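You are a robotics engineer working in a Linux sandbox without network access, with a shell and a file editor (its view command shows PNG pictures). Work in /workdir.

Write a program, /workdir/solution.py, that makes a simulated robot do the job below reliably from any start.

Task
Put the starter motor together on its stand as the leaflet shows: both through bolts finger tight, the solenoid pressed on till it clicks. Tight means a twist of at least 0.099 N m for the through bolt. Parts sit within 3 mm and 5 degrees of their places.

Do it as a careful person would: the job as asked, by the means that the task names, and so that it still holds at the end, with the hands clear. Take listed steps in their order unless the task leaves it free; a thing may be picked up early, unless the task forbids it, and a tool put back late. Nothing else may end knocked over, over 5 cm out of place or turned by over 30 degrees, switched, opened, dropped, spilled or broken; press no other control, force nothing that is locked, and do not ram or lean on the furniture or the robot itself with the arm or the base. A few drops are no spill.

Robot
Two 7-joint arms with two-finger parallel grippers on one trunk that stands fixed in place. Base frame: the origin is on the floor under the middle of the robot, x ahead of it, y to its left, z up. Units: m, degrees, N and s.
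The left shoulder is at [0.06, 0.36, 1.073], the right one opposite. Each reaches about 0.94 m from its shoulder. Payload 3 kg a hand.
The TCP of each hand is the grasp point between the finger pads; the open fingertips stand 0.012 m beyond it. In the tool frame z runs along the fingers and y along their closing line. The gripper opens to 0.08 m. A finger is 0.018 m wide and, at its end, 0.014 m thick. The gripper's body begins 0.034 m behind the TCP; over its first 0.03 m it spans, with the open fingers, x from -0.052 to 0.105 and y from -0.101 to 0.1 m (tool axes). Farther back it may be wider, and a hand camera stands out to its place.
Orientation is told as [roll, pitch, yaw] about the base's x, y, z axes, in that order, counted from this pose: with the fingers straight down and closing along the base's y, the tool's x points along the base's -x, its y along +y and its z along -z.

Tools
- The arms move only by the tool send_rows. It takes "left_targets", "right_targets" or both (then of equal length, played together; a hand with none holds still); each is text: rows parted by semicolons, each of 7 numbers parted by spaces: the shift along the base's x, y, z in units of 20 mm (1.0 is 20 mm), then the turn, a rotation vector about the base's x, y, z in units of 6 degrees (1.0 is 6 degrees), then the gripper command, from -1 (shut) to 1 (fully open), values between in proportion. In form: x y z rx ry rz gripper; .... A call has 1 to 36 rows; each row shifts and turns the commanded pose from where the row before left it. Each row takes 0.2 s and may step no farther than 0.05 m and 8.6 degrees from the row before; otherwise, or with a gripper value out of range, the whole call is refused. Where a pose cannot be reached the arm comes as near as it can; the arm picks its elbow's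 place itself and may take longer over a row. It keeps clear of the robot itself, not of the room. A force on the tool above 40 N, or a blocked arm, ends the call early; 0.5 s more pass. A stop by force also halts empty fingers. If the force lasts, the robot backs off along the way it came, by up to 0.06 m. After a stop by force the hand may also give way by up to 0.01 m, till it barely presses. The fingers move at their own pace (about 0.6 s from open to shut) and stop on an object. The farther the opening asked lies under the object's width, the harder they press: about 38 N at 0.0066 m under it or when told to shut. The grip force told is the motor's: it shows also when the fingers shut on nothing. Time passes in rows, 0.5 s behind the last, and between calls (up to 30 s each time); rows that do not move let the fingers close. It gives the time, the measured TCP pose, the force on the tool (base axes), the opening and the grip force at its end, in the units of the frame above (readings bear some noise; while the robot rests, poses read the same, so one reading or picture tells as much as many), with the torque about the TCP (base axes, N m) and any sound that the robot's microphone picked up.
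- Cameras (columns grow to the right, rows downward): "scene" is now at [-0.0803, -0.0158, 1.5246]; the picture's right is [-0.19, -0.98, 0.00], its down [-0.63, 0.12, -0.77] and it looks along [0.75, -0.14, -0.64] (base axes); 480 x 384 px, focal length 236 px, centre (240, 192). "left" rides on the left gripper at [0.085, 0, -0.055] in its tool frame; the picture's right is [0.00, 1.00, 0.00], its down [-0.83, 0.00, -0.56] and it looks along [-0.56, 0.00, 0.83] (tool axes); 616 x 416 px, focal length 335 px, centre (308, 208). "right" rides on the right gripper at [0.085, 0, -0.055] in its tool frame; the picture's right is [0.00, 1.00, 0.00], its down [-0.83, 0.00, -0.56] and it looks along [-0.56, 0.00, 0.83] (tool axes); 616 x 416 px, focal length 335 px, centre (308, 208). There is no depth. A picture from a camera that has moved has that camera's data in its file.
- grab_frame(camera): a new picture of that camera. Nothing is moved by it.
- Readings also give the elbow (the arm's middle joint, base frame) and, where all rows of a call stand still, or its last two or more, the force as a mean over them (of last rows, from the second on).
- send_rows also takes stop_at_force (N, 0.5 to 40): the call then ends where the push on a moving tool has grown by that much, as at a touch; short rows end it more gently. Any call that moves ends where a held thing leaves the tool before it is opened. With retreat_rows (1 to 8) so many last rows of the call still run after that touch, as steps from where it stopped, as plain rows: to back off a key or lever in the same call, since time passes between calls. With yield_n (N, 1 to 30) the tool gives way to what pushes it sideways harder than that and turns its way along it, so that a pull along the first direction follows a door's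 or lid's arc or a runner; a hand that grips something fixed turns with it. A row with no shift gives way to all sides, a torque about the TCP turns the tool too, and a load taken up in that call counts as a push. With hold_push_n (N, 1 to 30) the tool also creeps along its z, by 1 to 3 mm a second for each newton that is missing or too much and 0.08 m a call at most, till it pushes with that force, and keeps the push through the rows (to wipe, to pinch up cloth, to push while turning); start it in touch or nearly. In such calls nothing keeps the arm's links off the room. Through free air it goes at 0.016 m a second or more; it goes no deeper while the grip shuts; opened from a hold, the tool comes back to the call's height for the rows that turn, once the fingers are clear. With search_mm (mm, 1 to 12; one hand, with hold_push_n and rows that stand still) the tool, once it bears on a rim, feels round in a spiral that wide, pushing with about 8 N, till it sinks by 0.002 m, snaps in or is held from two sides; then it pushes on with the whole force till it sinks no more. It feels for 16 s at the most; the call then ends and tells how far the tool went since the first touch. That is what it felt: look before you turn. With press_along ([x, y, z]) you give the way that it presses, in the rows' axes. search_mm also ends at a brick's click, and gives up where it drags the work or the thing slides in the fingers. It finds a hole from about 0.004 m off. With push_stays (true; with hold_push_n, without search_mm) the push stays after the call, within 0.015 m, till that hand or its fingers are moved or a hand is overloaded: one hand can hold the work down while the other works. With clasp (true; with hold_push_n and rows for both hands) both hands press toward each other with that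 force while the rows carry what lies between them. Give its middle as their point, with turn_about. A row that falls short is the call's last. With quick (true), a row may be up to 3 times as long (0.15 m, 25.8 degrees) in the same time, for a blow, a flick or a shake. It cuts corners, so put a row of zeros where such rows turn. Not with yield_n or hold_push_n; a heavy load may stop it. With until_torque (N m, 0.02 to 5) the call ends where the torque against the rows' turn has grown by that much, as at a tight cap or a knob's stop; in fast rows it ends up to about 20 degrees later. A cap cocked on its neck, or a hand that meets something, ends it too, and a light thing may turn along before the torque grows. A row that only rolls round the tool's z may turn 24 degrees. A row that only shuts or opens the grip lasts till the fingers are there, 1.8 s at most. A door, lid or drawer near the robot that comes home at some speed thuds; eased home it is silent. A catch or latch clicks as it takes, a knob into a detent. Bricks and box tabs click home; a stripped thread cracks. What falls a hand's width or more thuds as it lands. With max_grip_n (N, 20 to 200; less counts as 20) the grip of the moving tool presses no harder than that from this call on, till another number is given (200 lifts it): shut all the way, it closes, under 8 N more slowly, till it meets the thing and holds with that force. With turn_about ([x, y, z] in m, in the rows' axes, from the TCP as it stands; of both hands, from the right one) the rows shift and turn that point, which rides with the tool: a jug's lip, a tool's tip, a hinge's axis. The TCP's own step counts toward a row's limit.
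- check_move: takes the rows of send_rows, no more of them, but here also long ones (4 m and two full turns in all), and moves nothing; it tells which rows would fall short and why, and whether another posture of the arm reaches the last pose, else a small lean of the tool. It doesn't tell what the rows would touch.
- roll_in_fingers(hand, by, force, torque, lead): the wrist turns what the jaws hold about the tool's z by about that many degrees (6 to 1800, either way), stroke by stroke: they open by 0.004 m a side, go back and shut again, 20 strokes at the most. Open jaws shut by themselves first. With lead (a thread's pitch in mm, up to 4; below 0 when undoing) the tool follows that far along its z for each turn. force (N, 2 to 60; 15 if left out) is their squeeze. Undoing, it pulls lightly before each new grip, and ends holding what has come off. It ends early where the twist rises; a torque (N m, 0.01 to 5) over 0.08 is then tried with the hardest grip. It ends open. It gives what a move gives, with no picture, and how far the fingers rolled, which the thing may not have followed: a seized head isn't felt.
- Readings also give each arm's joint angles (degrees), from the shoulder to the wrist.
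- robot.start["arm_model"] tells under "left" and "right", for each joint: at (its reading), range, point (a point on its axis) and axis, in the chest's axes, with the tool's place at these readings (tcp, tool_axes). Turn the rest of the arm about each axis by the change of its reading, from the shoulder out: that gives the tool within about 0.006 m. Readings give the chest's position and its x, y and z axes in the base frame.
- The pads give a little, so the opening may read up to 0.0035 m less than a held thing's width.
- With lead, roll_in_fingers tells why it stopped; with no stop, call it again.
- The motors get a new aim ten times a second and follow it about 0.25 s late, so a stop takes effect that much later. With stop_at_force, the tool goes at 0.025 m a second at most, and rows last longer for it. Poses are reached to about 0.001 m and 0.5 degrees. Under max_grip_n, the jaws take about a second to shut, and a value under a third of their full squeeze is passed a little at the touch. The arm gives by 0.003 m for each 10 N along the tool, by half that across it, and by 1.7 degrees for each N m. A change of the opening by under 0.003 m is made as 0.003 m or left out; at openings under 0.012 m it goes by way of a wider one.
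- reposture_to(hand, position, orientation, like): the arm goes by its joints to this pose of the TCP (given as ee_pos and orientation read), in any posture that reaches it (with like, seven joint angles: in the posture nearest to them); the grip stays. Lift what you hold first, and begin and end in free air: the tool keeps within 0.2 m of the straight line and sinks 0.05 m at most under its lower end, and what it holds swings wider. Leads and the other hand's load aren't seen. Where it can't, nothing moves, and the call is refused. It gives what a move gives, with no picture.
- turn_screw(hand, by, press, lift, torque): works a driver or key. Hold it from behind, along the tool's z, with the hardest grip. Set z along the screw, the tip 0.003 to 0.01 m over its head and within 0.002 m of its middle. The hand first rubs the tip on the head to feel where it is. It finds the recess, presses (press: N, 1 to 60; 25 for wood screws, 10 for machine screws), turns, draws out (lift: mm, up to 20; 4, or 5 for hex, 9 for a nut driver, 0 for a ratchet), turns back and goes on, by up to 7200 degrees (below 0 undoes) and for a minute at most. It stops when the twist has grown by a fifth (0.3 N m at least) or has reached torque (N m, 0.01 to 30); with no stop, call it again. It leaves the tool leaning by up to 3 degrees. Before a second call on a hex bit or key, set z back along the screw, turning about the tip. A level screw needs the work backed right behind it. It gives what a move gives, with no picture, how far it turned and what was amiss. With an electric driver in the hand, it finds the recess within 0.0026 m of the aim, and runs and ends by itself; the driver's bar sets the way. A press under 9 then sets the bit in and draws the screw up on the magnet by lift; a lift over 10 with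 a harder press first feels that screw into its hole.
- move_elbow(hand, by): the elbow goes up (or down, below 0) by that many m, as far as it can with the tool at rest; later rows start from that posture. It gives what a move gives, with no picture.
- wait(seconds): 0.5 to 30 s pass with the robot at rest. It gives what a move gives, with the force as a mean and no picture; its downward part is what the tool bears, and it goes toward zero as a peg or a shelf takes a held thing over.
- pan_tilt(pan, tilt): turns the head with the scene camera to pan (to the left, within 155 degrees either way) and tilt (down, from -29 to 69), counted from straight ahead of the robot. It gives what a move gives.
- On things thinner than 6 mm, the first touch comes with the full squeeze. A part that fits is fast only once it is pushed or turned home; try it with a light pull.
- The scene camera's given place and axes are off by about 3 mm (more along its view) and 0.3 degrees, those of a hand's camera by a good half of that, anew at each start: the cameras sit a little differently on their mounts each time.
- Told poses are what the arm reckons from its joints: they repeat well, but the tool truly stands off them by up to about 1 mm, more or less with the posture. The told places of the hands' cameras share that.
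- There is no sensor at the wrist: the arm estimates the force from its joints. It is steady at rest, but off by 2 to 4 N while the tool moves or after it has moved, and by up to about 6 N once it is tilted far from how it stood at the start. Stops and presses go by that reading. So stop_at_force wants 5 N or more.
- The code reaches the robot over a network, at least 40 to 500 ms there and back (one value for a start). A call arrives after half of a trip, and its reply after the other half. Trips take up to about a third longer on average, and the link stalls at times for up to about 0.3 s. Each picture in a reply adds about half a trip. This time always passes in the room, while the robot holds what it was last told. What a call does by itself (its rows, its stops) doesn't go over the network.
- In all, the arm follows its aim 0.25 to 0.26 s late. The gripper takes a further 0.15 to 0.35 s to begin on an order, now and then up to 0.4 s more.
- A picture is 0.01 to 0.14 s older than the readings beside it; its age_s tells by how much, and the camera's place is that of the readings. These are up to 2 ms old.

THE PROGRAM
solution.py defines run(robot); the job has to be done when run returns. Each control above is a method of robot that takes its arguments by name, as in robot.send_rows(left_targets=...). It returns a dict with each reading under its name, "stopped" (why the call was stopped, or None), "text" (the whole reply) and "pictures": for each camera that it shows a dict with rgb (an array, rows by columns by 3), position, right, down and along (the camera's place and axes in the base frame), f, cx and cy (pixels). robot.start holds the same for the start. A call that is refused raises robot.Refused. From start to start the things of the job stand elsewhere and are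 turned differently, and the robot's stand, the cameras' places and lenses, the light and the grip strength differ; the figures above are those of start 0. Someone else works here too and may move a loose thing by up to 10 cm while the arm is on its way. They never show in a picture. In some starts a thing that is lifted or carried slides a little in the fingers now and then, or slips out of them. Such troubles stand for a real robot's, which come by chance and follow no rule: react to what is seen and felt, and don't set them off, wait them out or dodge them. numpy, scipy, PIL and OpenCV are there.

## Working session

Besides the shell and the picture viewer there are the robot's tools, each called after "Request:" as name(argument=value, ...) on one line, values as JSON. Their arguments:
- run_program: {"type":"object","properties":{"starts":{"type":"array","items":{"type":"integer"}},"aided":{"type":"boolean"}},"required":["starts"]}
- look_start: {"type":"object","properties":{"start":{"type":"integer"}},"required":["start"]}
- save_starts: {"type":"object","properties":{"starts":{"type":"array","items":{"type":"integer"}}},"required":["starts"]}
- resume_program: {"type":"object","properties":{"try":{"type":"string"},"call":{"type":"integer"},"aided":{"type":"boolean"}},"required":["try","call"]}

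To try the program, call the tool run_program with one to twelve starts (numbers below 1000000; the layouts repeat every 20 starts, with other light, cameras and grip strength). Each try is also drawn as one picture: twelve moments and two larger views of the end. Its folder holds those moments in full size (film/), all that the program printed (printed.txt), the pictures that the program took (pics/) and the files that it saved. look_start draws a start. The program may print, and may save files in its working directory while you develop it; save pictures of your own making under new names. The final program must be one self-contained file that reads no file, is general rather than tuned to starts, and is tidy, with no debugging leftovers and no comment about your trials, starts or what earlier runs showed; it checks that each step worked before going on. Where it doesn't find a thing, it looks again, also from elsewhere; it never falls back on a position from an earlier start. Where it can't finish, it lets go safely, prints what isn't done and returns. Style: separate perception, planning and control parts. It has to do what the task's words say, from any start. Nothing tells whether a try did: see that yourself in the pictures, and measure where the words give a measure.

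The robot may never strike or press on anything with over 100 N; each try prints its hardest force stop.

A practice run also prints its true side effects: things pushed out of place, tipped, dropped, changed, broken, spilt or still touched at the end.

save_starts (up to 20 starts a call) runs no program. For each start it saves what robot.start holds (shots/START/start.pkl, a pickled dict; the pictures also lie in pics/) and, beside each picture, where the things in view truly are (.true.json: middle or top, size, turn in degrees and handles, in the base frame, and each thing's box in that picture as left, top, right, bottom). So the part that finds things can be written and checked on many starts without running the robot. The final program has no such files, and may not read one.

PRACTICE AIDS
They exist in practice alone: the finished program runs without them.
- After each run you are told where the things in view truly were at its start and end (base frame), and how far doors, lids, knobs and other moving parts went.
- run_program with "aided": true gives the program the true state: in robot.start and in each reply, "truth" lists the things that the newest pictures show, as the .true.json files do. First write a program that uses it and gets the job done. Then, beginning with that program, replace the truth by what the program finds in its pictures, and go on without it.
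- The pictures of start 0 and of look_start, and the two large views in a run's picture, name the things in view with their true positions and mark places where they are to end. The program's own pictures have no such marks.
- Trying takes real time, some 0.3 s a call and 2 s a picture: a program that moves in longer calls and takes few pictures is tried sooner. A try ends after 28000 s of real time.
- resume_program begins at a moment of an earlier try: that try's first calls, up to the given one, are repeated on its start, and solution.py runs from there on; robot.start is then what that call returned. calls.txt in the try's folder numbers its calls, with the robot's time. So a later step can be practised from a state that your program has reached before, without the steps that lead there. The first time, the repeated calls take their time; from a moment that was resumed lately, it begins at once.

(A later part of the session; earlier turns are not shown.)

Request:
run_program(starts=[80,6,16,75,70,14,41,66], aided=true)

```text
start 80: the program ran to its end; ended at 576 s after 313 calls; force stops 0; side effects: none; picture: runs/029_start80/film.png
truly, at the start (base frame, m): pinion drive middle [0.632, 0.039, 0.763], turned -73.0 degrees; ring gear middle [0.625, 0.135, 0.752], turned -65.0 degrees; planet carrier middle [0.86, 0.06, 0.79], turned -90.0 degrees; planet gear middle [0.647, -0.058, 0.746], turned -114.0 degrees; planet gear middle [0.646, -0.137, 0.746], turned -81.0 degrees; planet gear middle [0.592, -0.172, 0.746], turned -63.0 degrees; gear cover middle [0.759, 0.185, 0.749], turned -62.0 degrees; armature middle [0.86, 0.14, 0.798], turned -90.0 degrees; field yoke middle [0.79, -0.313, 0.774], turned -78.0 degrees; brush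 holder middle [0.754, 0.044, 0.748], turned -117.0 degrees; end cover middle [0.727, -0.399, 0.755], turned -88.0 degrees; solenoid plunger middle [0.86, -0.305, 0.77], turned -90.0 degrees; through bolt middle [0.857, -0.36, 0.812], turned -90.0 degrees; through bolt middle [0.863, -0.415, 0.812], turned -90.0 degrees; solenoid middle [0.651, -0.316, 0.777], turned -65.0 degrees; starter nose housing middle [0.77, -0.142, 0.79], turned -90.0 degrees
truly, at the end (base frame, m): ring gear middle [0.771, -0.12, 0.838], turned -89.0 degrees; gear cover middle [0.771, -0.121, 0.856], turned -74.0 degrees; armature middle [0.771, -0.121, 0.889], turned -115.0 degrees; field yoke middle [0.79, -0.313, 0.774], turned -78.0 degrees; brush holder middle [0.754, 0.044, 0.748], turned -117.0 degrees; end cover middle [0.727, -0.399, 0.755], turned -88.0 degrees; solenoid plunger middle [0.86, -0.305, 0.77], turned -90.0 degrees; through bolt middle [0.857, -0.36, 0.812], turned -90.0 degrees; through bolt middle [0.863, -0.415, 0.812], turned -90.0 degrees; solenoid middle [0.651, -0.316, 0.777], turned -65.0 degrees

start 6: the program ran to its end; ended at 421 s after 238 calls; force stops 0; side effects: none; picture: runs/029_start6/film.png
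truly, at the start (base frame, m): pinion drive middle [0.593, 0.008, 0.763], turned -69.0 degrees; ring gear middle [0.661, 0.189, 0.752], turned -57.0 degrees; planet carrier middle [0.86, 0.06, 0.79], turned -90.0 degrees; planet gear middle [0.573, -0.155, 0.746], turned -66.0 degrees; planet gear middle [0.6, -0.231, 0.746], turned -90.0 degrees; planet gear middle [0.589, -0.081, 0.746], turned -97.0 degrees; gear cover middle [0.778, 0.179, 0.749], turned -108.0 degrees; armature middle [0.86, 0.14, 0.798], turned -90.0 degrees; field yoke middle [0.718, -0.276, 0.774], turned -104.0 degrees; brush holder middle [0.742, 0.071, 0.748], turned -103.0 degrees; end cover middle [0.754, -0.386, 0.755], turned -67.0 degrees; solenoid plunger middle [0.86, -0.305, 0.77], turned -90.0 degrees; through bolt middle [0.857, -0.36, 0.812], turned -90.0 degrees; through bolt middle [0.863, -0.415, 0.812], turned -90.0 degrees; solenoid middle [0.631, -0.347, 0.777], turned -115.0 degrees; starter nose housing middle [0.77, -0.142, 0.79], turned -90.0 degrees
truly, at the end (base frame, m): ring gear middle [0.771, -0.12, 0.838], turned -56.0 degrees; gear cover middle [0.771, -0.12, 0.856], turned -123.0 degrees; armature middle [0.772, -0.121, 0.889], turned -113.0 degrees; field yoke middle [0.718, -0.276, 0.774], turned -104.0 degrees; brush holder middle [0.742, 0.071, 0.748], turned -103.0 degrees; end cover middle [0.754, -0.386, 0.755], turned -67.0 degrees; solenoid plunger middle [0.86, -0.305, 0.77], turned -90.0 degrees; through bolt middle [0.857, -0.36, 0.812], turned -90.0 degrees; through bolt middle [0.863, -0.415, 0.812], turned -90.0 degrees; solenoid middle [0.631, -0.347, 0.777], turned -115.0 degrees

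start 16: the program ran to its end; ended at 382 s after 225 calls; force stops 0; side effects: none; picture: runs/029_start16/film.png
truly, at the start (base frame, m): pinion drive middle [0.653, 0.049, 0.763], turned -119.0 degrees; ring gear middle [0.629, 0.169, 0.752], turned -74.0 degrees; planet carrier middle [0.86, 0.06, 0.79], turned -90.0 degrees; planet gear middle [0.608, -0.079, 0.746], turned -104.0 degrees; planet gear middle [0.634, -0.25, 0.746], turned -82.0 degrees; planet gear middle [0.679, -0.273, 0.746], turned -124.0 degrees; gear cover middle [0.77, 0.173, 0.749], turned -72.0 degrees; armature middle [0.86, 0.14, 0.798], turned -90.0 degrees; field yoke middle [0.754, -0.262, 0.774], turned -85.0 degrees; brush holder middle [0.756, 0.059, 0.748], turned -98.0 degrees; end cover middle [0.656, -0.419, 0.755], turned -88.0 degrees; solenoid plunger middle [0.86, -0.305, 0.77], turned -90.0 degrees; through bolt middle [0.857, -0.36, 0.812], turned -90.0 degrees; through bolt middle [0.863, -0.415, 0.812], turned -90.0 degrees; solenoid middle [0.67, -0.187, 0.777], turned -80.0 degrees; starter nose housing middle [0.77, -0.142, 0.79], turned -90.0 degrees
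truly, at the end (base frame, m): ring gear middle [0.771, -0.12, 0.838], turned -104.0 degrees; gear cover middle [0.772, -0.119, 0.856], turned -88.0 degrees; armature middle [0.771, -0.12, 0.889], turned -116.0 degrees; field yoke middle [0.754, -0.262, 0.774], turned -85.0 degrees; brush holder middle [0.756, 0.059, 0.748], turned -98.0 degrees; end cover middle [0.656, -0.419, 0.755], turned -88.0 degrees; solenoid plunger middle [0.86, -0.305, 0.77], turned -90.0 degrees; through bolt middle [0.857, -0.36, 0.812], turned -90.0 degrees; through bolt middle [0.863, -0.415, 0.812], turned -90.0 degrees; solenoid middle [0.67, -0.187, 0.777], turned -80.0 degrees

start 75: the program ran to its end; ended at 544 s after 263 calls; force stops 0; side effects: none; picture: runs/029_start75/film.png
truly, at the start (base frame, m): pinion drive middle [0.674, 0.026, 0.763], turned -104.0 degrees; ring gear middle [0.589, 0.136, 0.752], turned -79.0 degrees; planet carrier middle [0.86, 0.06, 0.79], turned -90.0 degrees; planet gear middle [0.603, -0.008, 0.746], turned -74.0 degrees; planet gear middle [0.635, -0.055, 0.746], turned -67.0 degrees; planet gear middle [0.671, -0.11, 0.746], turned -117.0 degrees; gear cover middle [0.741, 0.199, 0.749], turned -78.0 degrees; armature middle [0.86, 0.14, 0.798], turned -90.0 degrees; field yoke middle [0.739, -0.308, 0.774], turned -115.0 degrees; brush holder middle [0.766, 0.026, 0.748], turned -101.0 degrees; end cover middle [0.615, -0.385, 0.755], turned -59.0 degrees; solenoid plunger middle [0.86, -0.305, 0.77], turned -90.0 degrees; through bolt middle [0.857, -0.36, 0.812], turned -90.0 degrees; through bolt middle [0.863, -0.415, 0.812], turned -90.0 degrees; solenoid middle [0.638, -0.26, 0.777], turned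 -107.0 degrees; starter nose housing middle [0.77, -0.142, 0.79], turned -90.0 degrees
truly, at the end (base frame, m): ring gear middle [0.771, -0.12, 0.838], turned -109.0 degrees; gear cover middle [0.771, -0.12, 0.856], turned -95.0 degrees; armature middle [0.771, -0.12, 0.889], turned -113.0 degrees; field yoke middle [0.739, -0.308, 0.774], turned -115.0 degrees; brush holder middle [0.766, 0.026, 0.748], turned -101.0 degrees; end cover middle [0.615, -0.385, 0.755], turned -59.0 degrees; solenoid plunger middle [0.86, -0.305, 0.77], turned -90.0 degrees; through bolt middle [0.857, -0.36, 0.812], turned -90.0 degrees; through bolt middle [0.863, -0.415, 0.812], turned -90.0 degrees; solenoid middle [0.638, -0.26, 0.777], turned -107.0 degrees

start 70: the program ran to its end; ended at 531 s after 240 calls; force stops 0; side effects: none; picture: runs/029_start70/film.png
truly, at the start (base frame, m): pinion drive middle [0.577, 0.05, 0.763], turned -79.0 degrees; ring gear middle [0.672, 0.032, 0.752], turned -87.0 degrees; planet carrier middle [0.86, 0.06, 0.79], turned -90.0 degrees; planet gear middle [0.679, -0.17, 0.746], turned -71.0 degrees; planet gear middle [0.653, -0.042, 0.746], turned -110.0 degrees; planet gear middle [0.628, -0.22, 0.746], turned -113.0 degrees; gear cover middle [0.769, 0.143, 0.749], turned -107.0 degrees; armature middle [0.86, 0.14, 0.798], turned -90.0 degrees; field yoke middle [0.782, -0.271, 0.774], turned -61.0 degrees; brush holder middle [0.786, 0.022, 0.748], turned -70.0 degrees; end cover middle [0.638, -0.398, 0.755], turned -56.0 degrees; solenoid plunger middle [0.86, -0.305, 0.77], turned -90.0 degrees; through bolt middle [0.857, -0.36, 0.812], turned -90.0 degrees; through bolt middle [0.863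, -0.415, 0.812], turned -90.0 degrees; solenoid middle [0.67, -0.272, 0.777], turned -101.0 degrees; starter nose housing middle [0.77, -0.142, 0.79], turned -90.0 degrees
truly, at the end (base frame, m): ring gear middle [0.77, -0.12, 0.838], turned -132.0 degrees; gear cover middle [0.77, -0.119, 0.856], turned -123.0 degrees; armature middle [0.77, -0.119, 0.889], turned -113.0 degrees; field yoke middle [0.782, -0.271, 0.774], turned -61.0 degrees; brush holder middle [0.786, 0.022, 0.748], turned -70.0 degrees; end cover middle [0.638, -0.398, 0.755], turned -56.0 degrees; solenoid plunger middle [0.86, -0.305, 0.77], turned -90.0 degrees; through bolt middle [0.857, -0.36, 0.812], turned -90.0 degrees; through bolt middle [0.863, -0.415, 0.812], turned -90.0 degrees; solenoid middle [0.67, -0.272, 0.777], turned -101.0 degrees

start 14: the program ran to its end; ended at 409 s after 231 calls; force stops 0; side effects: none; picture: runs/029_start14/film.png
truly, at the start (base frame, m): pinion drive middle [0.589, 0.053, 0.763], turned -70.0 degrees; ring gear middle [0.594, 0.155, 0.752], turned -70.0 degrees; planet carrier middle [0.86, 0.06, 0.79], turned -90.0 degrees; planet gear middle [0.665, -0.158, 0.746], turned -119.0 degrees; planet gear middle [0.579, -0.111, 0.746], turned -88.0 degrees; planet gear middle [0.657, -0.09, 0.746], turned -112.0 degrees; gear cover middle [0.733, 0.18, 0.749], turned -66.0 degrees; armature middle [0.86, 0.14, 0.798], turned -90.0 degrees; field yoke middle [0.75, -0.312, 0.774], turned -77.0 degrees; brush holder middle [0.674, 0.026, 0.748], turned -61.0 degrees; end cover middle [0.701, -0.417, 0.755], turned -107.0 degrees; solenoid plunger middle [0.86, -0.305, 0.77], turned -90.0 degrees; through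 bolt middle [0.857, -0.36, 0.812], turned -90.0 degrees; through bolt middle [0.863, -0.415, 0.812], turned -90.0 degrees; solenoid middle [0.597, -0.278, 0.777], turned -114.0 degrees; starter nose housing middle [0.77, -0.142, 0.79], turned -90.0 degrees
truly, at the end (base frame, m): ring gear middle [0.77, -0.119, 0.838], turned -100.0 degrees; gear cover middle [0.769, -0.12, 0.856], turned -88.0 degrees; armature middle [0.769, -0.119, 0.889], turned -113.0 degrees; field yoke middle [0.75, -0.312, 0.774], turned -77.0 degrees; brush holder middle [0.674, 0.026, 0.748], turned -61.0 degrees; end cover middle [0.701, -0.417, 0.755], turned -107.0 degrees; solenoid plunger middle [0.86, -0.305, 0.77], turned -90.0 degrees; through bolt middle [0.857, -0.36, 0.812], turned -90.0 degrees; through bolt middle [0.863, -0.415, 0.812], turned -90.0 degrees; solenoid middle [0.597, -0.278, 0.777], turned -114.0 degrees

start 41: the program ran to its end; ended at 364 s after 207 calls; force stops 0; side effects: none; picture: runs/029_start41/film.png
truly, at the start (base frame, m): pinion drive middle [0.601, 0.001, 0.763], turned -86.0 degrees; ring gear middle [0.617, 0.12, 0.752], turned -104.0 degrees; planet carrier middle [0.86, 0.06, 0.79], turned -90.0 degrees; planet gear middle [0.684, -0.183, 0.746], turned -69.0 degrees; planet gear middle [0.713, 0.002, 0.746], turned -109.0 degrees; planet gear middle [0.625, -0.087, 0.746], turned -107.0 degrees; gear cover middle [0.74, 0.161, 0.749], turned -97.0 degrees; armature middle [0.86, 0.14, 0.798], turned -90.0 degrees; field yoke middle [0.707, -0.296, 0.774], turned -115.0 degrees; brush holder middle [0.778, 0.04, 0.748], turned -95.0 degrees; end cover middle [0.715, -0.405, 0.755], turned -107.0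 degrees; solenoid plunger middle [0.86, -0.305, 0.77], turned -90.0 degrees; through bolt middle [0.857, -0.36, 0.812], turned -90.0 degrees; through bolt middle [0.863, -0.415, 0.812], turned -90.0 degrees; solenoid middle [0.579, -0.297, 0.777], turned -77.0 degrees; starter nose housing middle [0.77, -0.142, 0.79], turned -90.0 degrees
truly, at the end (base frame, m): ring gear middle [0.769, -0.12, 0.838], turned -127.0 degrees; gear cover middle [0.77, -0.12, 0.856], turned -119.0 degrees; armature middle [0.77, -0.12, 0.889], turned -113.0 degrees; field yoke middle [0.707, -0.296, 0.774], turned -115.0 degrees; brush holder middle [0.778, 0.04, 0.748], turned -95.0 degrees; end cover middle [0.715, -0.405, 0.755], turned -107.0 degrees; solenoid plunger middle [0.86, -0.305, 0.77], turned -90.0 degrees; through bolt middle [0.857, -0.36, 0.812], turned -90.0 degrees; through bolt middle [0.863, -0.415, 0.812], turned -90.0 degrees; solenoid middle [0.579, -0.297, 0.777], turned -77.0 degrees

start 66: the program ran to its end; ended at 364 s after 208 calls; force stops 0; side effects: none; picture: runs/029_start66/film.png
truly, at the start (base frame, m): pinion drive middle [0.593, 0.008, 0.763], turned -69.0 degrees; ring gear middle [0.661, 0.189, 0.752], turned -57.0 degrees; planet carrier middle [0.86, 0.06, 0.79], turned -90.0 degrees; planet gear middle [0.573, -0.155, 0.746], turned -66.0 degrees; planet gear middle [0.6, -0.231, 0.746], turned -90.0 degrees; planet gear middle [0.589, -0.081, 0.746], turned -97.0 degrees; gear cover middle [0.778, 0.179, 0.749], turned -108.0 degrees; armature middle [0.86, 0.14, 0.798], turned -90.0 degrees; field yoke middle [0.718, -0.276, 0.774], turned -104.0 degrees; brush holder middle [0.742, 0.071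, 0.748], turned -103.0 degrees; end cover middle [0.754, -0.386, 0.755], turned -67.0 degrees; solenoid plunger middle [0.86, -0.305, 0.77], turned -90.0 degrees; through bolt middle [0.857, -0.36, 0.812], turned -90.0 degrees; through bolt middle [0.863, -0.415, 0.812], turned -90.0 degrees; solenoid middle [0.631, -0.347, 0.777], turned -115.0 degrees; starter nose housing middle [0.77, -0.142, 0.79], turned -90.0 degrees
truly, at the end (base frame, m): ring gear middle [0.77, -0.12, 0.838], turned -60.0 degrees; gear cover middle [0.77, -0.12, 0.856], turned -130.0 degrees; armature middle [0.771, -0.12, 0.889], turned -113.0 degrees; field yoke middle [0.718, -0.276, 0.774], turned -104.0 degrees; brush holder middle [0.742, 0.071, 0.748], turned -103.0 degrees; end cover middle [0.754, -0.386, 0.755], turned -67.0 degrees; solenoid plunger middle [0.86, -0.305, 0.77], turned -90.0 degrees; through bolt middle [0.857, -0.36, 0.812], turned -90.0 degrees; through bolt middle [0.863, -0.415, 0.812], turned -90.0 degrees; solenoid middle [0.631, -0.347, 0.777], turned -115.0 degrees
```

```bash
cd /workdir; for d in runs/029_*; do echo "== $d"; grep -h "trying again\|Stopped\|Traceback\|misturn\|TRUTH planet carrier\|yaw planet carrier\|base planet carrier\|seated.*planet\|^down True" $d/out.txt | sed -E 's/ +fit [0-9]+ (seated colour [0-9.]+|yaw|base) (planet [a-z]+) moved \[([^]]*)\].*sup ([0-9.]+).* yaw (.*)/\1 \2 [\3] s\4 y\5/; s/ +TRUTH planet carrier.*yaw ([-0-9.]+).*/TRUE \1/; s/^down True.*/touch/; s/planet //; s/  +/ /g' | tr '\n' '|' ; echo; done
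```

```text
== runs/029_start14
touch|yaw carrier [0.7 0.6 0.5] s0.53 y0.9|TRUE -83.0|seated colour 0.74 carrier [-0. 0. 0.7] s0.49 y7.4|TRUE -83.0|yaw carrier [-0.6 0.1 -0.3] s0.47 y8.0|base carrier [0.3 0.1 0.3] s0.62 y7.7| carrier misturn -7.9|seated colour 0.74 gear [-0.4 -0.7 0.8] s0.52 y-22.5|TRUE -86.0|gear: the jaws did not close on it; trying again.|base carrier [-0.6 -1.5 0.1] s0.55 y0.1| carrier misturn -0.3|seated colour 0.72 gear [-0.1 -0.7 1.1] s0.60 y-146.7|TRUE -88.0|base carrier [0.3 0.9 0. ] s0.54 y0.5| carrier misturn -0.7|seated colour 0.79 gear [0.1 0.3 0.3] s0.58 y-67.6|TRUE -88.0|touch|touch|
== runs/029_start16
touch|yaw carrier [-0.4 0. 0.3] s0.85 y0.3|TRUE -82.0|seated colour 0.73 carrier [ 0. -0.4 1.1] s0.76 y7.5|TRUE -83.0|yaw carrier [ 0. -0.1 -0.5] s0.71 y7.5|base carrier [ 0.1 -0.4 0.2] s0.70 y7.2| carrier misturn -7.4|seated colour 0.83 gear [-0.4 0.3 -0.5] s0.56 y-7.4|TRUE -86.0|base carrier [ 0.1 1.2 -0. ] s0.52 y0.0|touch|touch|gear: it slipped out of the fingers; trying again.|seated colour 0.63 gear [ 0.1 -0.3 3.9] s0.36 y-0.2|base carrier [ 0.1 1.8 -0. ] s0.44 y-0.3| carrier misturn 0.1|seated colour 0.75 gear [-0.6 0.1 1.3] s0.58 y-45.0|TRUE -85.0|touch|touch|touch|
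== runs/029_start41
touch|yaw carrier [-0.7 0.3 0.9] s0.87 y0.2|TRUE -83.0|seated colour 0.74 carrier [0.4 0.1 1. ] s0.70 y8.3|TRUE -82.0|yaw carrier [-0.5 -0.1 0. ] s0.71 y7.8|base carrier [-0.8 -1.1 -0.1] s0.58 y7.7| carrier misturn -7.8|seated colour 0.73 gear [ 0.5 -0.3 -1. ] s0.45 y52.1|TRUE -84.0|base carrier [-0.7 0.2 0. ] s0.41 y-0.1| carrier misturn 0.0|seated colour 0.73 gear [-0.8 0.6 4.3] s0.39 y-74.8|TRUE -87.0|base carrier [0.4 0.2 0.2] s0.62 y-0.2| carrier misturn 0.1|seated colour 0.89 gear [ 0.2 -0.7 -1.1] s0.47 y-29.9|TRUE -87.0|touch|touch|
== runs/029_start6
touch|touch|touch|yaw carrier [ 0.3 0.1 -0.1] s0.86 y0.2|TRUE -99.0|seated colour 0.79 carrier [-0.4 -0. 1.7] s0.69 y-9.5|TRUE -100.0|yaw carrier [ 0.2 -0.2 -0.4] s0.73 y-9.7|base carrier [-0.2 0. 0.1] s0.58 y-9.6| carrier misturn 9.2|seated colour 0.76 gear [-0.2 0.3 0.8] s0.33 y-28.0|TRUE -97.0|base carrier [-0.1 -0.5 -0.1] s0.43 y-0.1| carrier misturn -0.2|seated colour 0.77 gear [-0. 0.5 0.5] s0.55 y-0.1|TRUE -94.0|gear: something has been moved; trying again.|base carrier [-0.6 0.5 -0.1] s0.53 y-0.4| carrier misturn -0.0|seated colour 0.76 gear [-0.2 -0.4 0.5] s0.56 y-56.6|TRUE -94.0|touch|touch|
== runs/029_start66
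touch|yaw carrier [-0.5 0.1 0.1] s0.88 y-0.0|TRUE -98.0|seated colour 0.70 carrier [ 0. -0.2 1.3] s0.70 y-7.9|TRUE -98.0|yaw carrier [-0.7 0.2 -0.2] s0.75 y-8.6|base carrier [-0.4 0.3 0.1] s0.73 y-8.0| carrier misturn 8.4|seated colour 0.81 gear [ 0.5 0.1 -0.6] s0.50 y-21.7|TRUE -96.0|base carrier [-0.7 1.6 -0. ] s0.46 y0.1| carrier misturn 0.2|seated colour 0.68 gear [-0.6 -0. 1. ] s0.63 y0.0|TRUE -93.0|base carrier [-0.1 -0.9 0. ] s0.36 y-0.2| carrier misturn 0.2|seated colour 0.76 gear [-0.6 0.1 0.2] s0.58 y74.8|TRUE -93.0|touch|touch|
== runs/029_start70
touch|yaw carrier [-0.6 0. 0. ] s0.69 y0.3|TRUE -83.0|seated colour 0.67 carrier [-0.1 -0.1 -0.6] s0.47 y8.5|TRUE -82.0|yaw carrier [-1.3 0.4 0.9] s0.52 y7.8|base carrier [1.1 0.6 0. ] s0.76 y8.2| carrier misturn -8.5|seated colour 0.68 gear [-0.6 -0.5 -0.4] s0.41 y66.5|TRUE -86.0|base carrier [ 0.4 -0.2 0. ] s0.37 y-0.3| carrier misturn 0.0|seated colour 0.71 gear [-1.2 1. 1.5] s0.67 y-15.2|TRUE -88.0|gear: it is hard to get at and has been looked at again; trying again.|base carrier [1.4 0.4 0. ] s0.48 y0.1| carrier misturn -0.4|seated colour 0.76 gear [-0.1 -0.3 0.7] s0.56 y159.3|TRUE -88.0|touch|touch|
== runs/029_start75
touch|yaw carrier [ 0.2 0.4 -0.2] s0.83 y-0.1|TRUE -84.0|seated colour 0.76 carrier [0.1 0.1 1.3] s0.64 y5.8|TRUE -84.0|yaw carrier [ 0.2 -0.1 -0.5] s0.63 y5.9|base carrier [-0. -0.5 0.1] s0.76 y5.9| carrier misturn -6.1|seated colour 0.79 gear [-0.1 -0.3 -2.4] s0.38 y39.2|TRUE -85.0|base carrier [-0.2 1.5 0.1] s0.54 y0.2| carrier misturn -0.3|seated colour 0.79 gear [-0.2 -0.6 -0.5] s0.50 y-15.2|TRUE -87.0|base carrier [-0.1 -1.1 -0.1] s0.43 y-0.1| carrier misturn -0.1|seated colour 0.74 gear [-0.2 -0.3 0.9] s0.63 y-0.0|TRUE -87.0|gear cover: it does not go into its seat; trying again.|touch|touch|
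== runs/029_start80
ring gear: it slipped out of the fingers; trying again.|touch|touch|touch|touch|yaw carrier [ 0.2 0.2 -1. ] s0.86 y0.1|TRUE -98.0|seated colour 0.72 carrier [-0.2 -0.1 1.4] s0.70 y-8.3|TRUE -98.0|yaw carrier [ 0.2 -0.1 -0.3] s0.75 y-8.1|base carrier [1.6 1.7 0.1] s0.55 y-8.0| carrier misturn 8.0|seated colour 0.70 gear [-0.4 -0.1 1.2] s0.53 y30.1|TRUE -94.0|base carrier [2.3 0.5 0.2] s0.35 y-0.3| carrier misturn 0.0|seated colour 0.68 gear [-1. -0.6 3.5] s0.39 y-7.6|TRUE -93.0|base carrier [-0.2 -0.3 -0. ] s0.69 y0.2| carrier misturn -0.1|seated colour 0.72 gear [-0.4 -0.2 0.8] s0.72 y-22.4|TRUE -93.0|touch|armature: it slipped out of the fingers; trying again.|touch|
```

```bash
cd /workdir && cat story.sh; grep -v "^glide\|check \|px \|slid?" runs/029_start16/out.txt | grep -n -B22 -A8 "slipped out" | cut -c1-190; echo ======; grep -v "^glide\|check \|px \|slid?" runs/029_start75/out.txt | grep -B62 -A22 "does not go" | cut -c1-170 | grep -v "TEXT"; echo =====;  grep -v "^glide\|check \|px \|slid?" runs/029_start14/out.txt | grep -B8 -A6 "did not close" | cut -c1-170
```

```text
#!/bin/bash
# story.sh RUN FROM [N]: the log from the first line matching FROM
grep -v "^glide\|   check\|  found\|slid?\|      px" /workdir/runs/$1/out.txt | awk -v p="$2" '$0~p{f=1} f' | sed 's/array//g; s/  */ /g' | cut -c1-${4:-175} | head -${3:-50}
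64-  fit 34 held planet gear moved [-0.1 -0.   0. ] [-0.   0.1  0. ] sup 0.69/106 at [ 762.5 -109.   855.7] yaw -0.0
65-down False [-0.5  0.  -0.5] [-2.5 -0.8  0.4] 0.015
66-  TRUTH planet gear [0.762, -0.109, 0.851] [0.844, 0.858] yaw -104.0 tilt 1
67-   carrier misturn -7.4
68-  fit 35 seated colour 0.83 planet gear moved [-0.4  0.3 -0.5] [ 0. -0.  0.] sup 0.56/56 at [ 764.  -108.1  835.7] yaw -7.4
69-  TRUTH planet carrier [0.771, -0.12, 0.804] [0.759, 0.85] yaw -86.0 tilt 0
70-  TRUTH planet gear [0.763, -0.108, 0.842] [0.836, 0.849] yaw -104.0 tilt 0
71-===== planet gear 209.6
72-plan planet gear tilt 0 right pick [ 634.3 -249.8  762.5] [ 0.32  0.19 -0.93] swing 19 w 17.0 place [ 764.3 -132.1  867.7] [ 0.23  0.3  -0.93] swing 35 cost 102   real 283
73-  fit 37 hover planet gear moved [-0.2 -0.3  0.1] [0. 0. 0.] sup 0.61/118 at [ 634.2 -250.   740.1] yaw -0.0
74-grip [-0.1 -0.4 -0.1] 17.0 0.015 32.6 [-1.8 -0.5  0.7]
75-  fit 38 held planet gear moved [ 0.1 -0.2  0.2] [-0.6  0.4 -0. ] sup 0.66/104 at [ 764.4 -132.6  890.7] yaw 22.3
76-  fit 38 base planet carrier moved [ 0.1  1.2 -0. ] [-0.   0.   0.2] sup 0.52/65 at [ 771.3 -119.1  759.2] yaw 0.0
77-  fit 39 held planet gear moved [-1.5 -1.8 -2.5] [-12.9  10.    0.1] sup 0.77/98 at [ 761.8 -134.8  853.9] yaw 22.4
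78-  fit 40 held planet gear moved [-0.2  0.1 -0.1] [-0.2  0.3 -0. ] sup 0.65/74 at [ 764.6 -130.5  856.2] yaw 22.3
79-down True [0.1 1.  4.5] [-2.  -0.7 -0.2] 0.0143
80-  TRUTH planet gear [0.763, -0.108, 0.842] [0.836, 0.849] yaw -104.0 tilt 0
81-  TRUTH planet gear [0.766, -0.128, 0.856] [0.849, 0.863] yaw -60.0 tilt 1
82-down True [1.2 0.3 4.2] [-1.8 -0.9  0. ] 0.0141
83-  TRUTH planet gear [0.763, -0.108, 0.842] [0.836, 0.849] yaw -104.0 tilt 0
84-  TRUTH planet gear [0.767, -0.129, 0.855] [0.847, 0.863] yaw -60.0 tilt 8
85-   TEXT ['stopped in row 2 (right hand): the held thing left the tool; the commanded pose is now the measured one']
86:planet gear: it slipped out of the fingers; trying again.
87-SETBACK at call 140 [('left', array([ 499.6,  449.5, 1049.4]), 0.0796), ('right', array([ 762.6, -134.6,  872.7]), 0.0)]
88-  TRUTH planet gear [0.763, -0.107, 0.843] [0.836, 0.849] yaw -110.0 tilt 0
89-  TRUTH planet gear [0.766, -0.129, 0.85] [0.84, 0.86] yaw -32.0 tilt 32
90-  TRUTH planet gear [0.679, -0.273, 0.746] [0.74, 0.753] yaw -124.0 tilt 0
91-===== planet gear 250.9
92-  fit 43 seated colour 0.63 planet gear moved [ 0.1 -0.3  3.9] [ 0.  -0.1 -0. ] sup 0.36/168 at [ 764.6 -131.2  840.1] yaw -0.2
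93-plan planet gear tilt 0 right pick [ 679.2 -273.1  762.7] [ 0.31  0.31 -0.9 ] swing 37 w 17.0 place [ 785.  -119.1  867.9] [ 0.44  0.   -0.9 ] swing -18 cost 111   real 324
94-  fit 47 hover planet gear moved [-0.2 -0.1 -0. ] [-0.  0. -0.] sup 0.53/122 at [ 679.  -273.2  740. ] yaw -0.0
======
  fit 34 base planet carrier moved [-0.  -0.5  0.1] [-0. -0. -0.] sup 0.76/98 at [ 771.9 -119.9  759.4] yaw 5.9
  fit 35 held planet gear moved [-0.  -0.2  0.1] [-0.1  0.  -0. ] sup 0.49/93 at [ 766.7 -133.2  855.9] yaw 45.2
  fit 36 held planet gear moved [-0.1 -0.1  0.1] [ 0.2 -0.1  0. ] sup 0.53/93 at [ 766.7 -132.   856. ] yaw 45.2
down False [-0.1 -0.2  0.5] [-2.9 -0.2  1.5] 0.0152
  TRUTH planet gear [0.766, -0.132, 0.852] [0.845, 0.858] yaw -28.0 tilt 2
   carrier misturn -6.1
  fit 37 seated colour 0.79 planet gear moved [-0.1 -0.3 -2.4] [0. 0. 0.] sup 0.38/46 at [ 764.9 -132.   834. ] yaw 39.2
  TRUTH planet carrier [0.771, -0.119, 0.804] [0.759, 0.85] yaw -85.0 tilt 0
  TRUTH planet gear [0.765, -0.133, 0.842] [0.836, 0.849] yaw -29.0 tilt 0
===== planet gear 253.1
plan planet gear tilt 0 left pick [635.8 -55.4 763.2] [ 0.32 -0.19 -0.93] swing 6 w 17.0 place [ 765.1 -108.   867.9] [ 0.26 -0.26 -0.93] swing -11 cost 79   real 316
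  fit 39 hover planet gear moved [-0.5  1.6  0. ] [-0. -0. -0.] sup 0.66/121 at [635.3 -53.9 740.7] yaw 0.0
grip [ 0.1 -0.5 -1.1] 17.0 0.0154 36.4 [-0.3  0.1 -0.1]
  fit 40 held planet gear moved [-0.3 -0.1 -0.2] [0.2 0.2 0. ] sup 0.67/110 at [ 764.3 -107.6  890.2] yaw -15.2
  fit 40 base planet carrier moved [-0.2  1.5  0.1] [-0.   0.   0.3] sup 0.54/68 at [ 771.7 -118.4  759.5] yaw 0.2
  fit 41 held planet gear moved [-0.1  0.2  0. ] [ 0.1 -0.  -0. ] sup 0.72/111 at [ 764.6 -106.4  856.4] yaw -15.2
down False [-0.3  0.1 -0.8] [-0.5 -0.8  1. ] 0.0154
  TRUTH planet gear [0.765, -0.133, 0.843] [0.836, 0.849] yaw -30.0 tilt 0
  TRUTH planet gear [0.764, -0.108, 0.851] [0.844, 0.857] yaw -82.0 tilt 1
   carrier misturn -0.3
  fit 42 seated colour 0.79 planet gear moved [-0.2 -0.6 -0.5] [ 0. -0. -0.] sup 0.50/57 at [ 764.7 -107.3  836. ] yaw -15.2
  TRUTH planet carrier [0.771, -0.12, 0.804] [0.759, 0.85] yaw -87.0 tilt 0
  TRUTH planet gear [0.765, -0.133, 0.842] [0.836, 0.849] yaw -30.0 tilt 0
  TRUTH planet gear [0.763, -0.107, 0.842] [0.836, 0.849] yaw -82.0 tilt 0
===== planet gear 291.9
plan planet gear tilt 0 right pick [ 671.3 -110.3  763.2] [ 0.37  0.   -0.93] swing -22 w 17.0 place [ 785.4 -118.4  868. ] [ 0.37  0.   -0.93] swing -18 cost 92   real 3
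  fit 44 hover planet gear moved [-0.6  0.2  0. ] [-0.  0. -0.] sup 0.54/122 at [ 670.7 -110.2  740.7] yaw -0.0
grip [ 0.5  0.1 -0. ] 17.0 0.0149 37.1 [-0.7 -0.1 -0.2]
  fit 45 held planet gear moved [-0.1  0.1 -0.1] [ 0.1  0.5 -0. ] sup 0.61/113 at [ 785.2 -118.5  889.9] yaw -0.0
  fit 45 base planet carrier moved [-0.1 -1.1 -0.1] [ 0.   0.  -0.3] sup 0.43/78 at [ 771.6 -119.5  759.4] yaw -0.1
  fit 46 held planet gear moved [-0.3  0.  -0. ] [ 0.1  0.5 -0. ] sup 0.61/112 at [ 785.3 -120.1  856.4] yaw -0.0
down False [ 0.  -0.   0.4] [-0.4 -0.8  1.2] 0.0149
  TRUTH planet gear [0.765, -0.133, 0.843] [0.836, 0.849] yaw -30.0 tilt 0
  TRUTH planet gear [0.763, -0.107, 0.843] [0.836, 0.849] yaw -82.0 tilt 0
  TRUTH planet gear [0.786, -0.119, 0.852] [0.845, 0.858] yaw -117.0 tilt 1
   carrier misturn -0.1
  fit 47 seated colour 0.74 planet gear moved [-0.2 -0.3  0.9] [-0.  -0.2  0. ] sup 0.63/72 at [ 785.1 -119.8  837.3] yaw -0.0
  TRUTH planet carrier [0.771, -0.12, 0.804] [0.759, 0.85] yaw -87.0 tilt 0
  TRUTH planet gear [0.765, -0.133, 0.843] [0.836, 0.849] yaw -30.0 tilt 0
  TRUTH planet gear [0.763, -0.107, 0.843] [0.836, 0.849] yaw -82.0 tilt 0
  TRUTH planet gear [0.786, -0.119, 0.842] [0.836, 0.849] yaw -117.0 tilt 0
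SNAP at call 160 real 363
===== gear cover 330.5
plan gear cover tilt 0 left pick [742.2 198.5 766.8] [ 0.42 -0.11 -0.9 ] swing -2 w 22.0 place [ 771.4 -119.2  873.7] [ 0.38 -0.22 -0.9 ] swing 4 cost 60   real 367
  fit 49 hover gear cover moved [-0.7  0.7  0.3] [-0. -0. -0.] sup 0.74/1028 at [741.5 199.2 741. ] yaw 0.0
grip [0.  0.8 0.1] 22.0 0.021 36.2 [0.3 0.  0.3]
  fit 50 held gear cover moved [-0.5  1.  -0.1] [0.3 0.1 0. ] sup 0.51/757 at [ 771.5 -118.9  892.2] yaw -14.7
  fit 50 base ring gear moved [ 0.1  0.  -0.1] [-0.  0. -0.] sup 0.76/238 at [ 771.5 -119.2  826.5] yaw -0.2
  fit 51 held gear cover moved [ 0.9 -0.2 -0.2] [-0.2  0.   0. ] sup 0.66/743 at [ 772.3 -119.   856.4] yaw -14.7
  fit 52 held gear cover moved [ 0. -0. -0.] [-0. -0.  0.] sup 0.66/742 at [ 771.5 -118.9  856. ] yaw -14.7
down False [ 0.6 -0.1 -0.2] [-1.6  0.2  6.5] 0.021
  TRUTH gear cover [0.771, -0.12, 0.856] [0.846, 0.866] yaw -93.0 tilt 0
  fit 53 held gear cover moved [ 0. -0.  0.] [ 0.3  0.5 -0. ] sup 0.62/741 at [ 772.1 -119.   892.2] yaw -14.7
  fit 53 base ring gear moved [-0.1  0.1  0. ] [-0.1  0.  -0. ] sup 0.75/237 at [ 771.4 -119.1  826.6] yaw -0.2
  fit 54 held gear cover moved [-0.  0. -0.] [ 0.  0. -0.] sup 0.63/741 at [ 771.7 -118.3  856.6] yaw -14.7
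down False [ 0.9 -0.6 -0.1] [-1.9  1.3  5.9] 0.021
  TRUTH gear cover [0.771, -0.12, 0.856] [0.846, 0.866] yaw -93.0 tilt 0
  fit 55 held gear cover moved [-0. -0.  0.] [0.1 0.4 0. ] sup 0.61/739 at [ 771.8 -119.4  891.8] yaw -14.7
  fit 55 base ring gear moved [ 0.1 -0.2 -0.1] [-0.  0. -0.] sup 0.74/236 at [ 771.5 -119.3  826.5] yaw -0.2
  fit 56 held gear cover moved [-0.  0.  0.] [ 0.  0. -0.] sup 0.62/740 at [ 771.9 -119.   856.1] yaw -14.7
down False [ 0.9 -0.1 -0. ] [ 1.1 -0.9  7.1] 0.021
  TRUTH gear cover [0.772, -0.12, 0.856] [0.846, 0.865] yaw -93.0 tilt 0
gear cover: it does not go into its seat; trying again.
SETBACK at call 190 [('left', array([ 771.2, -119.7,  918.4]), 0.021), ('right', array([ 500.3, -450.1, 1050. ]), 0.08)]
  TRUTH gear cover [0.771, -0.12, 0.9] [0.891, 0.91] yaw -93.0 tilt 0
put down [ 1.1 -0.7  4. ] [ 1.  -2.5  0.8]
===== gear cover 402.5
  found gear cover None
   likely gear cover [array([741.9, 198.5, 749.9]), array([727.9, 190.9, 762.5])]
  fit 63 close 0.61 tilt 0 gear cover moved [0. 0. 0.] [0. 0. 0.] sup 0.82/1940 at [741.4 198.9 741.3] yaw 101.3
plan gear cover tilt 0 left pick [741.4 198.9 767.3] [ 0.42 -0.11 -0.9 ] swing -2 w 22.0 place [ 771.5 -119.3  873.5] [ 0.38 -0.22 -0.9 ] swing 4 cost 60   real 508
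  fit 67 hover gear cover moved [-0.2 -0.  -0.3] [ 0. -0. -0.] sup 0.73/1013 at [741.2 198.9 741. ] yaw 101.3
grip [ 0.1  0.  -0.1] 22.0 0.0212 37.5 [ 0.5 -0.2  0.9]
  fit 68 held gear cover moved [ 0.3 -0.1  0.2] [0.1 0.1 0. ] sup 0.66/733 at [ 771.3 -119.7  891.3] yaw 86.5
  fit 68 base ring gear moved [-0.1  0.  -0. ] [ 0.  0. -0.] sup 0.79/235 at [ 771.4 -119.3  826.5] yaw -0.2
  fit 69 held gear cover moved [-0.  0.  0.] [ 0.  0. -0.] sup 0.65/732 at [ 771.1 -119.7  855.8] yaw 86.5
  fit 70 held gear cover moved [ 0. -0. -0.] [ 0. -0. -0.] sup 0.66/732 at [ 771.1 -119.7  855.7] yaw 86.5
  fit 71 held gear cover moved [ 0. -0. -0.] [-0. -0. -0.] sup 0.66/732 at [ 771.7 -118.8  856.4] yaw 86.5
down True [ 0.5  0.2 -0. ] [ 0.7 -0.6  0.5] 0.0212
  TRUTH gear cover [0.771, -0.119, 0.856] [0.846, 0.866] yaw -95.0 tilt 0
  fit 72 seated colour 0.82 gear cover moved [0.5 0.3 0.1] [-0.  -0.2 -0. ] sup 0.76/1015 at [ 772.  -119.   847.6] yaw 86.5
  TRUTH gear cover [0.771, -0.119, 0.856] [0.846, 0.866] yaw -95.0 tilt 0
SNAP at call 240 real 547
===== armature 496.9
plan armature tilt 0 left pick [861.5 139.6 839.8] [ 0.42 -0.11 -0.9 ] swing 0 w 25.4 place [ 772.  -119.   932.1] [ 0.35 -0.27 -0.9 ] swing -4 cost 26   real 548
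=====
   carrier misturn -7.9
  fit 35 seated colour 0.74 planet gear moved [-0.4 -0.7  0.8] [-0.  0.  0.] sup 0.52/66 at [ 782.2 -119.4  837.3] yaw -22.5
  TRUTH planet carrier [0.769, -0.12, 0.804] [0.759, 0.85] yaw -86.0 tilt 0
  TRUTH planet gear [0.783, -0.119, 0.842] [0.836, 0.849] yaw -103.0 tilt 0
===== planet gear 217.0
plan planet gear tilt 0 right pick [657.  -90.  762.4] [ 0.29  0.   -0.96] swing -24 w 17.0 place [ 762.1 -130.4  867.6] [ 0.23  0.18 -0.96] swing 19 cost 86   real 289
  fit 37 hover planet gear moved [-0.3  0.5  0.1] [ 0. -0.  0.] sup 0.59/113 at [656.8 -89.5 740.4] yaw -0.0
grip [-0.7  0.1 -0.5] 17.0 0.0 25.2 [ 2.   1.6 -1.1]
planet gear: the jaws did not close on it; trying again.
SETBACK at call 128 [('left', array([ 499.4,  451. , 1050.5]), 0.0794), ('right', array([656.4, -89.8, 811.6]), 0.0311)]
  TRUTH planet gear [0.665, -0.158, 0.746] [0.74, 0.753] yaw -119.0 tilt 0
  TRUTH planet gear [0.575, -0.119, 0.746] [0.74, 0.753] yaw -112.0 tilt 0
===== planet gear 236.9
  found planet gear None
   likely planet gear [array([ 574.7, -119.1,  747. ]), array([524.8, 167.7, 781.9])]
```

```bash
cd /workdir && grep -v "^glide\|check \|px \|slid?" runs/029_start16/out.txt | sed -n 94,125p | cut -c1-170; python3 show.py 029_start16 39,40,41,42,43,44,45,48,50 1.6 300 -n
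```

```text
  fit 47 hover planet gear moved [-0.2 -0.1 -0. ] [-0.  0. -0.] sup 0.53/122 at [ 679.  -273.2  740. ] yaw -0.0
grip [ 0.1  0.2 -0.4] 17.0 0.0153 32.6 [-2.2 -1.5 -0.9]
  fit 48 held planet gear moved [-0.1  0.3  0.1] [0.1 0.6 0. ] sup 0.73/110 at [ 785.5 -119.1  890.6] yaw -45.0
  fit 48 base planet carrier moved [ 0.1  1.8 -0. ] [ 0.   0.  -0.3] sup 0.44/56 at [ 771.4 -117.3  759.2] yaw -0.3
  fit 49 held planet gear moved [-0.1 -0.2  0. ] [-0.1  0.4 -0. ] sup 0.68/108 at [ 785.  -118.   856.4] yaw -45.1
down False [ 0.2  0.1 -0.2] [-1.1 -1.2  1.5] 0.0153
  TRUTH planet gear [0.763, -0.107, 0.843] [0.836, 0.849] yaw -110.0 tilt 0
  TRUTH planet gear [0.766, -0.13, 0.85] [0.84, 0.86] yaw -32.0 tilt 31
  TRUTH planet gear [0.785, -0.117, 0.851] [0.844, 0.858] yaw -169.0 tilt 1
   carrier misturn 0.1
  fit 50 seated colour 0.75 planet gear moved [-0.6  0.1  1.3] [ 0.  -0.2  0. ] sup 0.58/69 at [ 784.5 -117.2  837.5] yaw -45.0
  TRUTH planet carrier [0.771, -0.119, 0.804] [0.759, 0.85] yaw -85.0 tilt 0
  TRUTH planet gear [0.763, -0.107, 0.843] [0.836, 0.849] yaw -110.0 tilt 0
  TRUTH planet gear [0.766, -0.13, 0.85] [0.84, 0.86] yaw -32.0 tilt 31
  TRUTH planet gear [0.786, -0.117, 0.843] [0.836, 0.849] yaw -169.0 tilt 0
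SNAP at call 167 real 344
===== gear cover 290.2
UNTWIST right [-4.7, -15.5, -6.6, 138.7, -2.0, 56.8, -9.9]
plan gear cover tilt 0 left pick [771.2 173.5 766.2] [ 0.42 -0.11 -0.9 ] swing -0 w 22.0 place [ 770.8 -119.4  873.6] [ 0.38 -0.22 -0.9 ] swing 4 cost 71   real 348
  fit 52 hover gear cover moved [-0.4 -0.2  0.8] [ 0. -0. -0.] sup 0.76/996 at [770.8 173.3 740.9] yaw -0.0
grip [-0.3 -0.3 -0.4] 22.0 0.0211 33.0 [-3.5  0.1  0.4]
  fit 53 held gear cover moved [-0.2 -0.3 -0.2] [0.1 0.1 0. ] sup 0.63/715 at [ 770.5 -118.3  892.1] yaw -15.0
  fit 53 base ring gear moved [ 0.3  0.3 -0.1] [-0. -0. -0.] sup 0.79/223 at [ 771.1 -119.   826.5] yaw -0.2
  fit 54 held gear cover moved [-0.  0.  0.] [-0.  0. -0.] sup 0.64/715 at [ 771.4 -118.7  856.1] yaw -15.0
down True [ 0.4 -0.7  5.2] [-1.4 -1.  -1.2] 0.0211
  TRUTH gear cover [0.771, -0.12, 0.862] [0.852, 0.871] yaw -87.0 tilt 0
down False [ 1.  -0.5 -0.2] [-2.6  0.7  5.4] 0.0211
  TRUTH gear cover [0.772, -0.12, 0.856] [0.846, 0.866] yaw -88.0 tilt 0
  fit 56 held gear cover moved [-0.   0.1  0.1] [0.4 0.4 0. ] sup 0.63/716 at [ 771.6 -118.7  893.9] yaw -15.1
  fit 56 base ring gear moved [ 0.2 -0.2  0. ] [0. 0. 0.] sup 0.80/227 at [ 771.3 -119.2  826.5] yaw -0.2
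  fit 57 held gear cover moved [ 0.1 -0.  -0. ] [ 0.  -0.1 -0. ] sup 0.65/713 at [ 770.8 -119.3  858. ] yaw -15.1
  fit 58 held gear cover moved [-0. -0.  0.] [-0.  0.  0.] sup 0.64/713 at [ 771.5 -119.2  857.4] yaw -15.1
```

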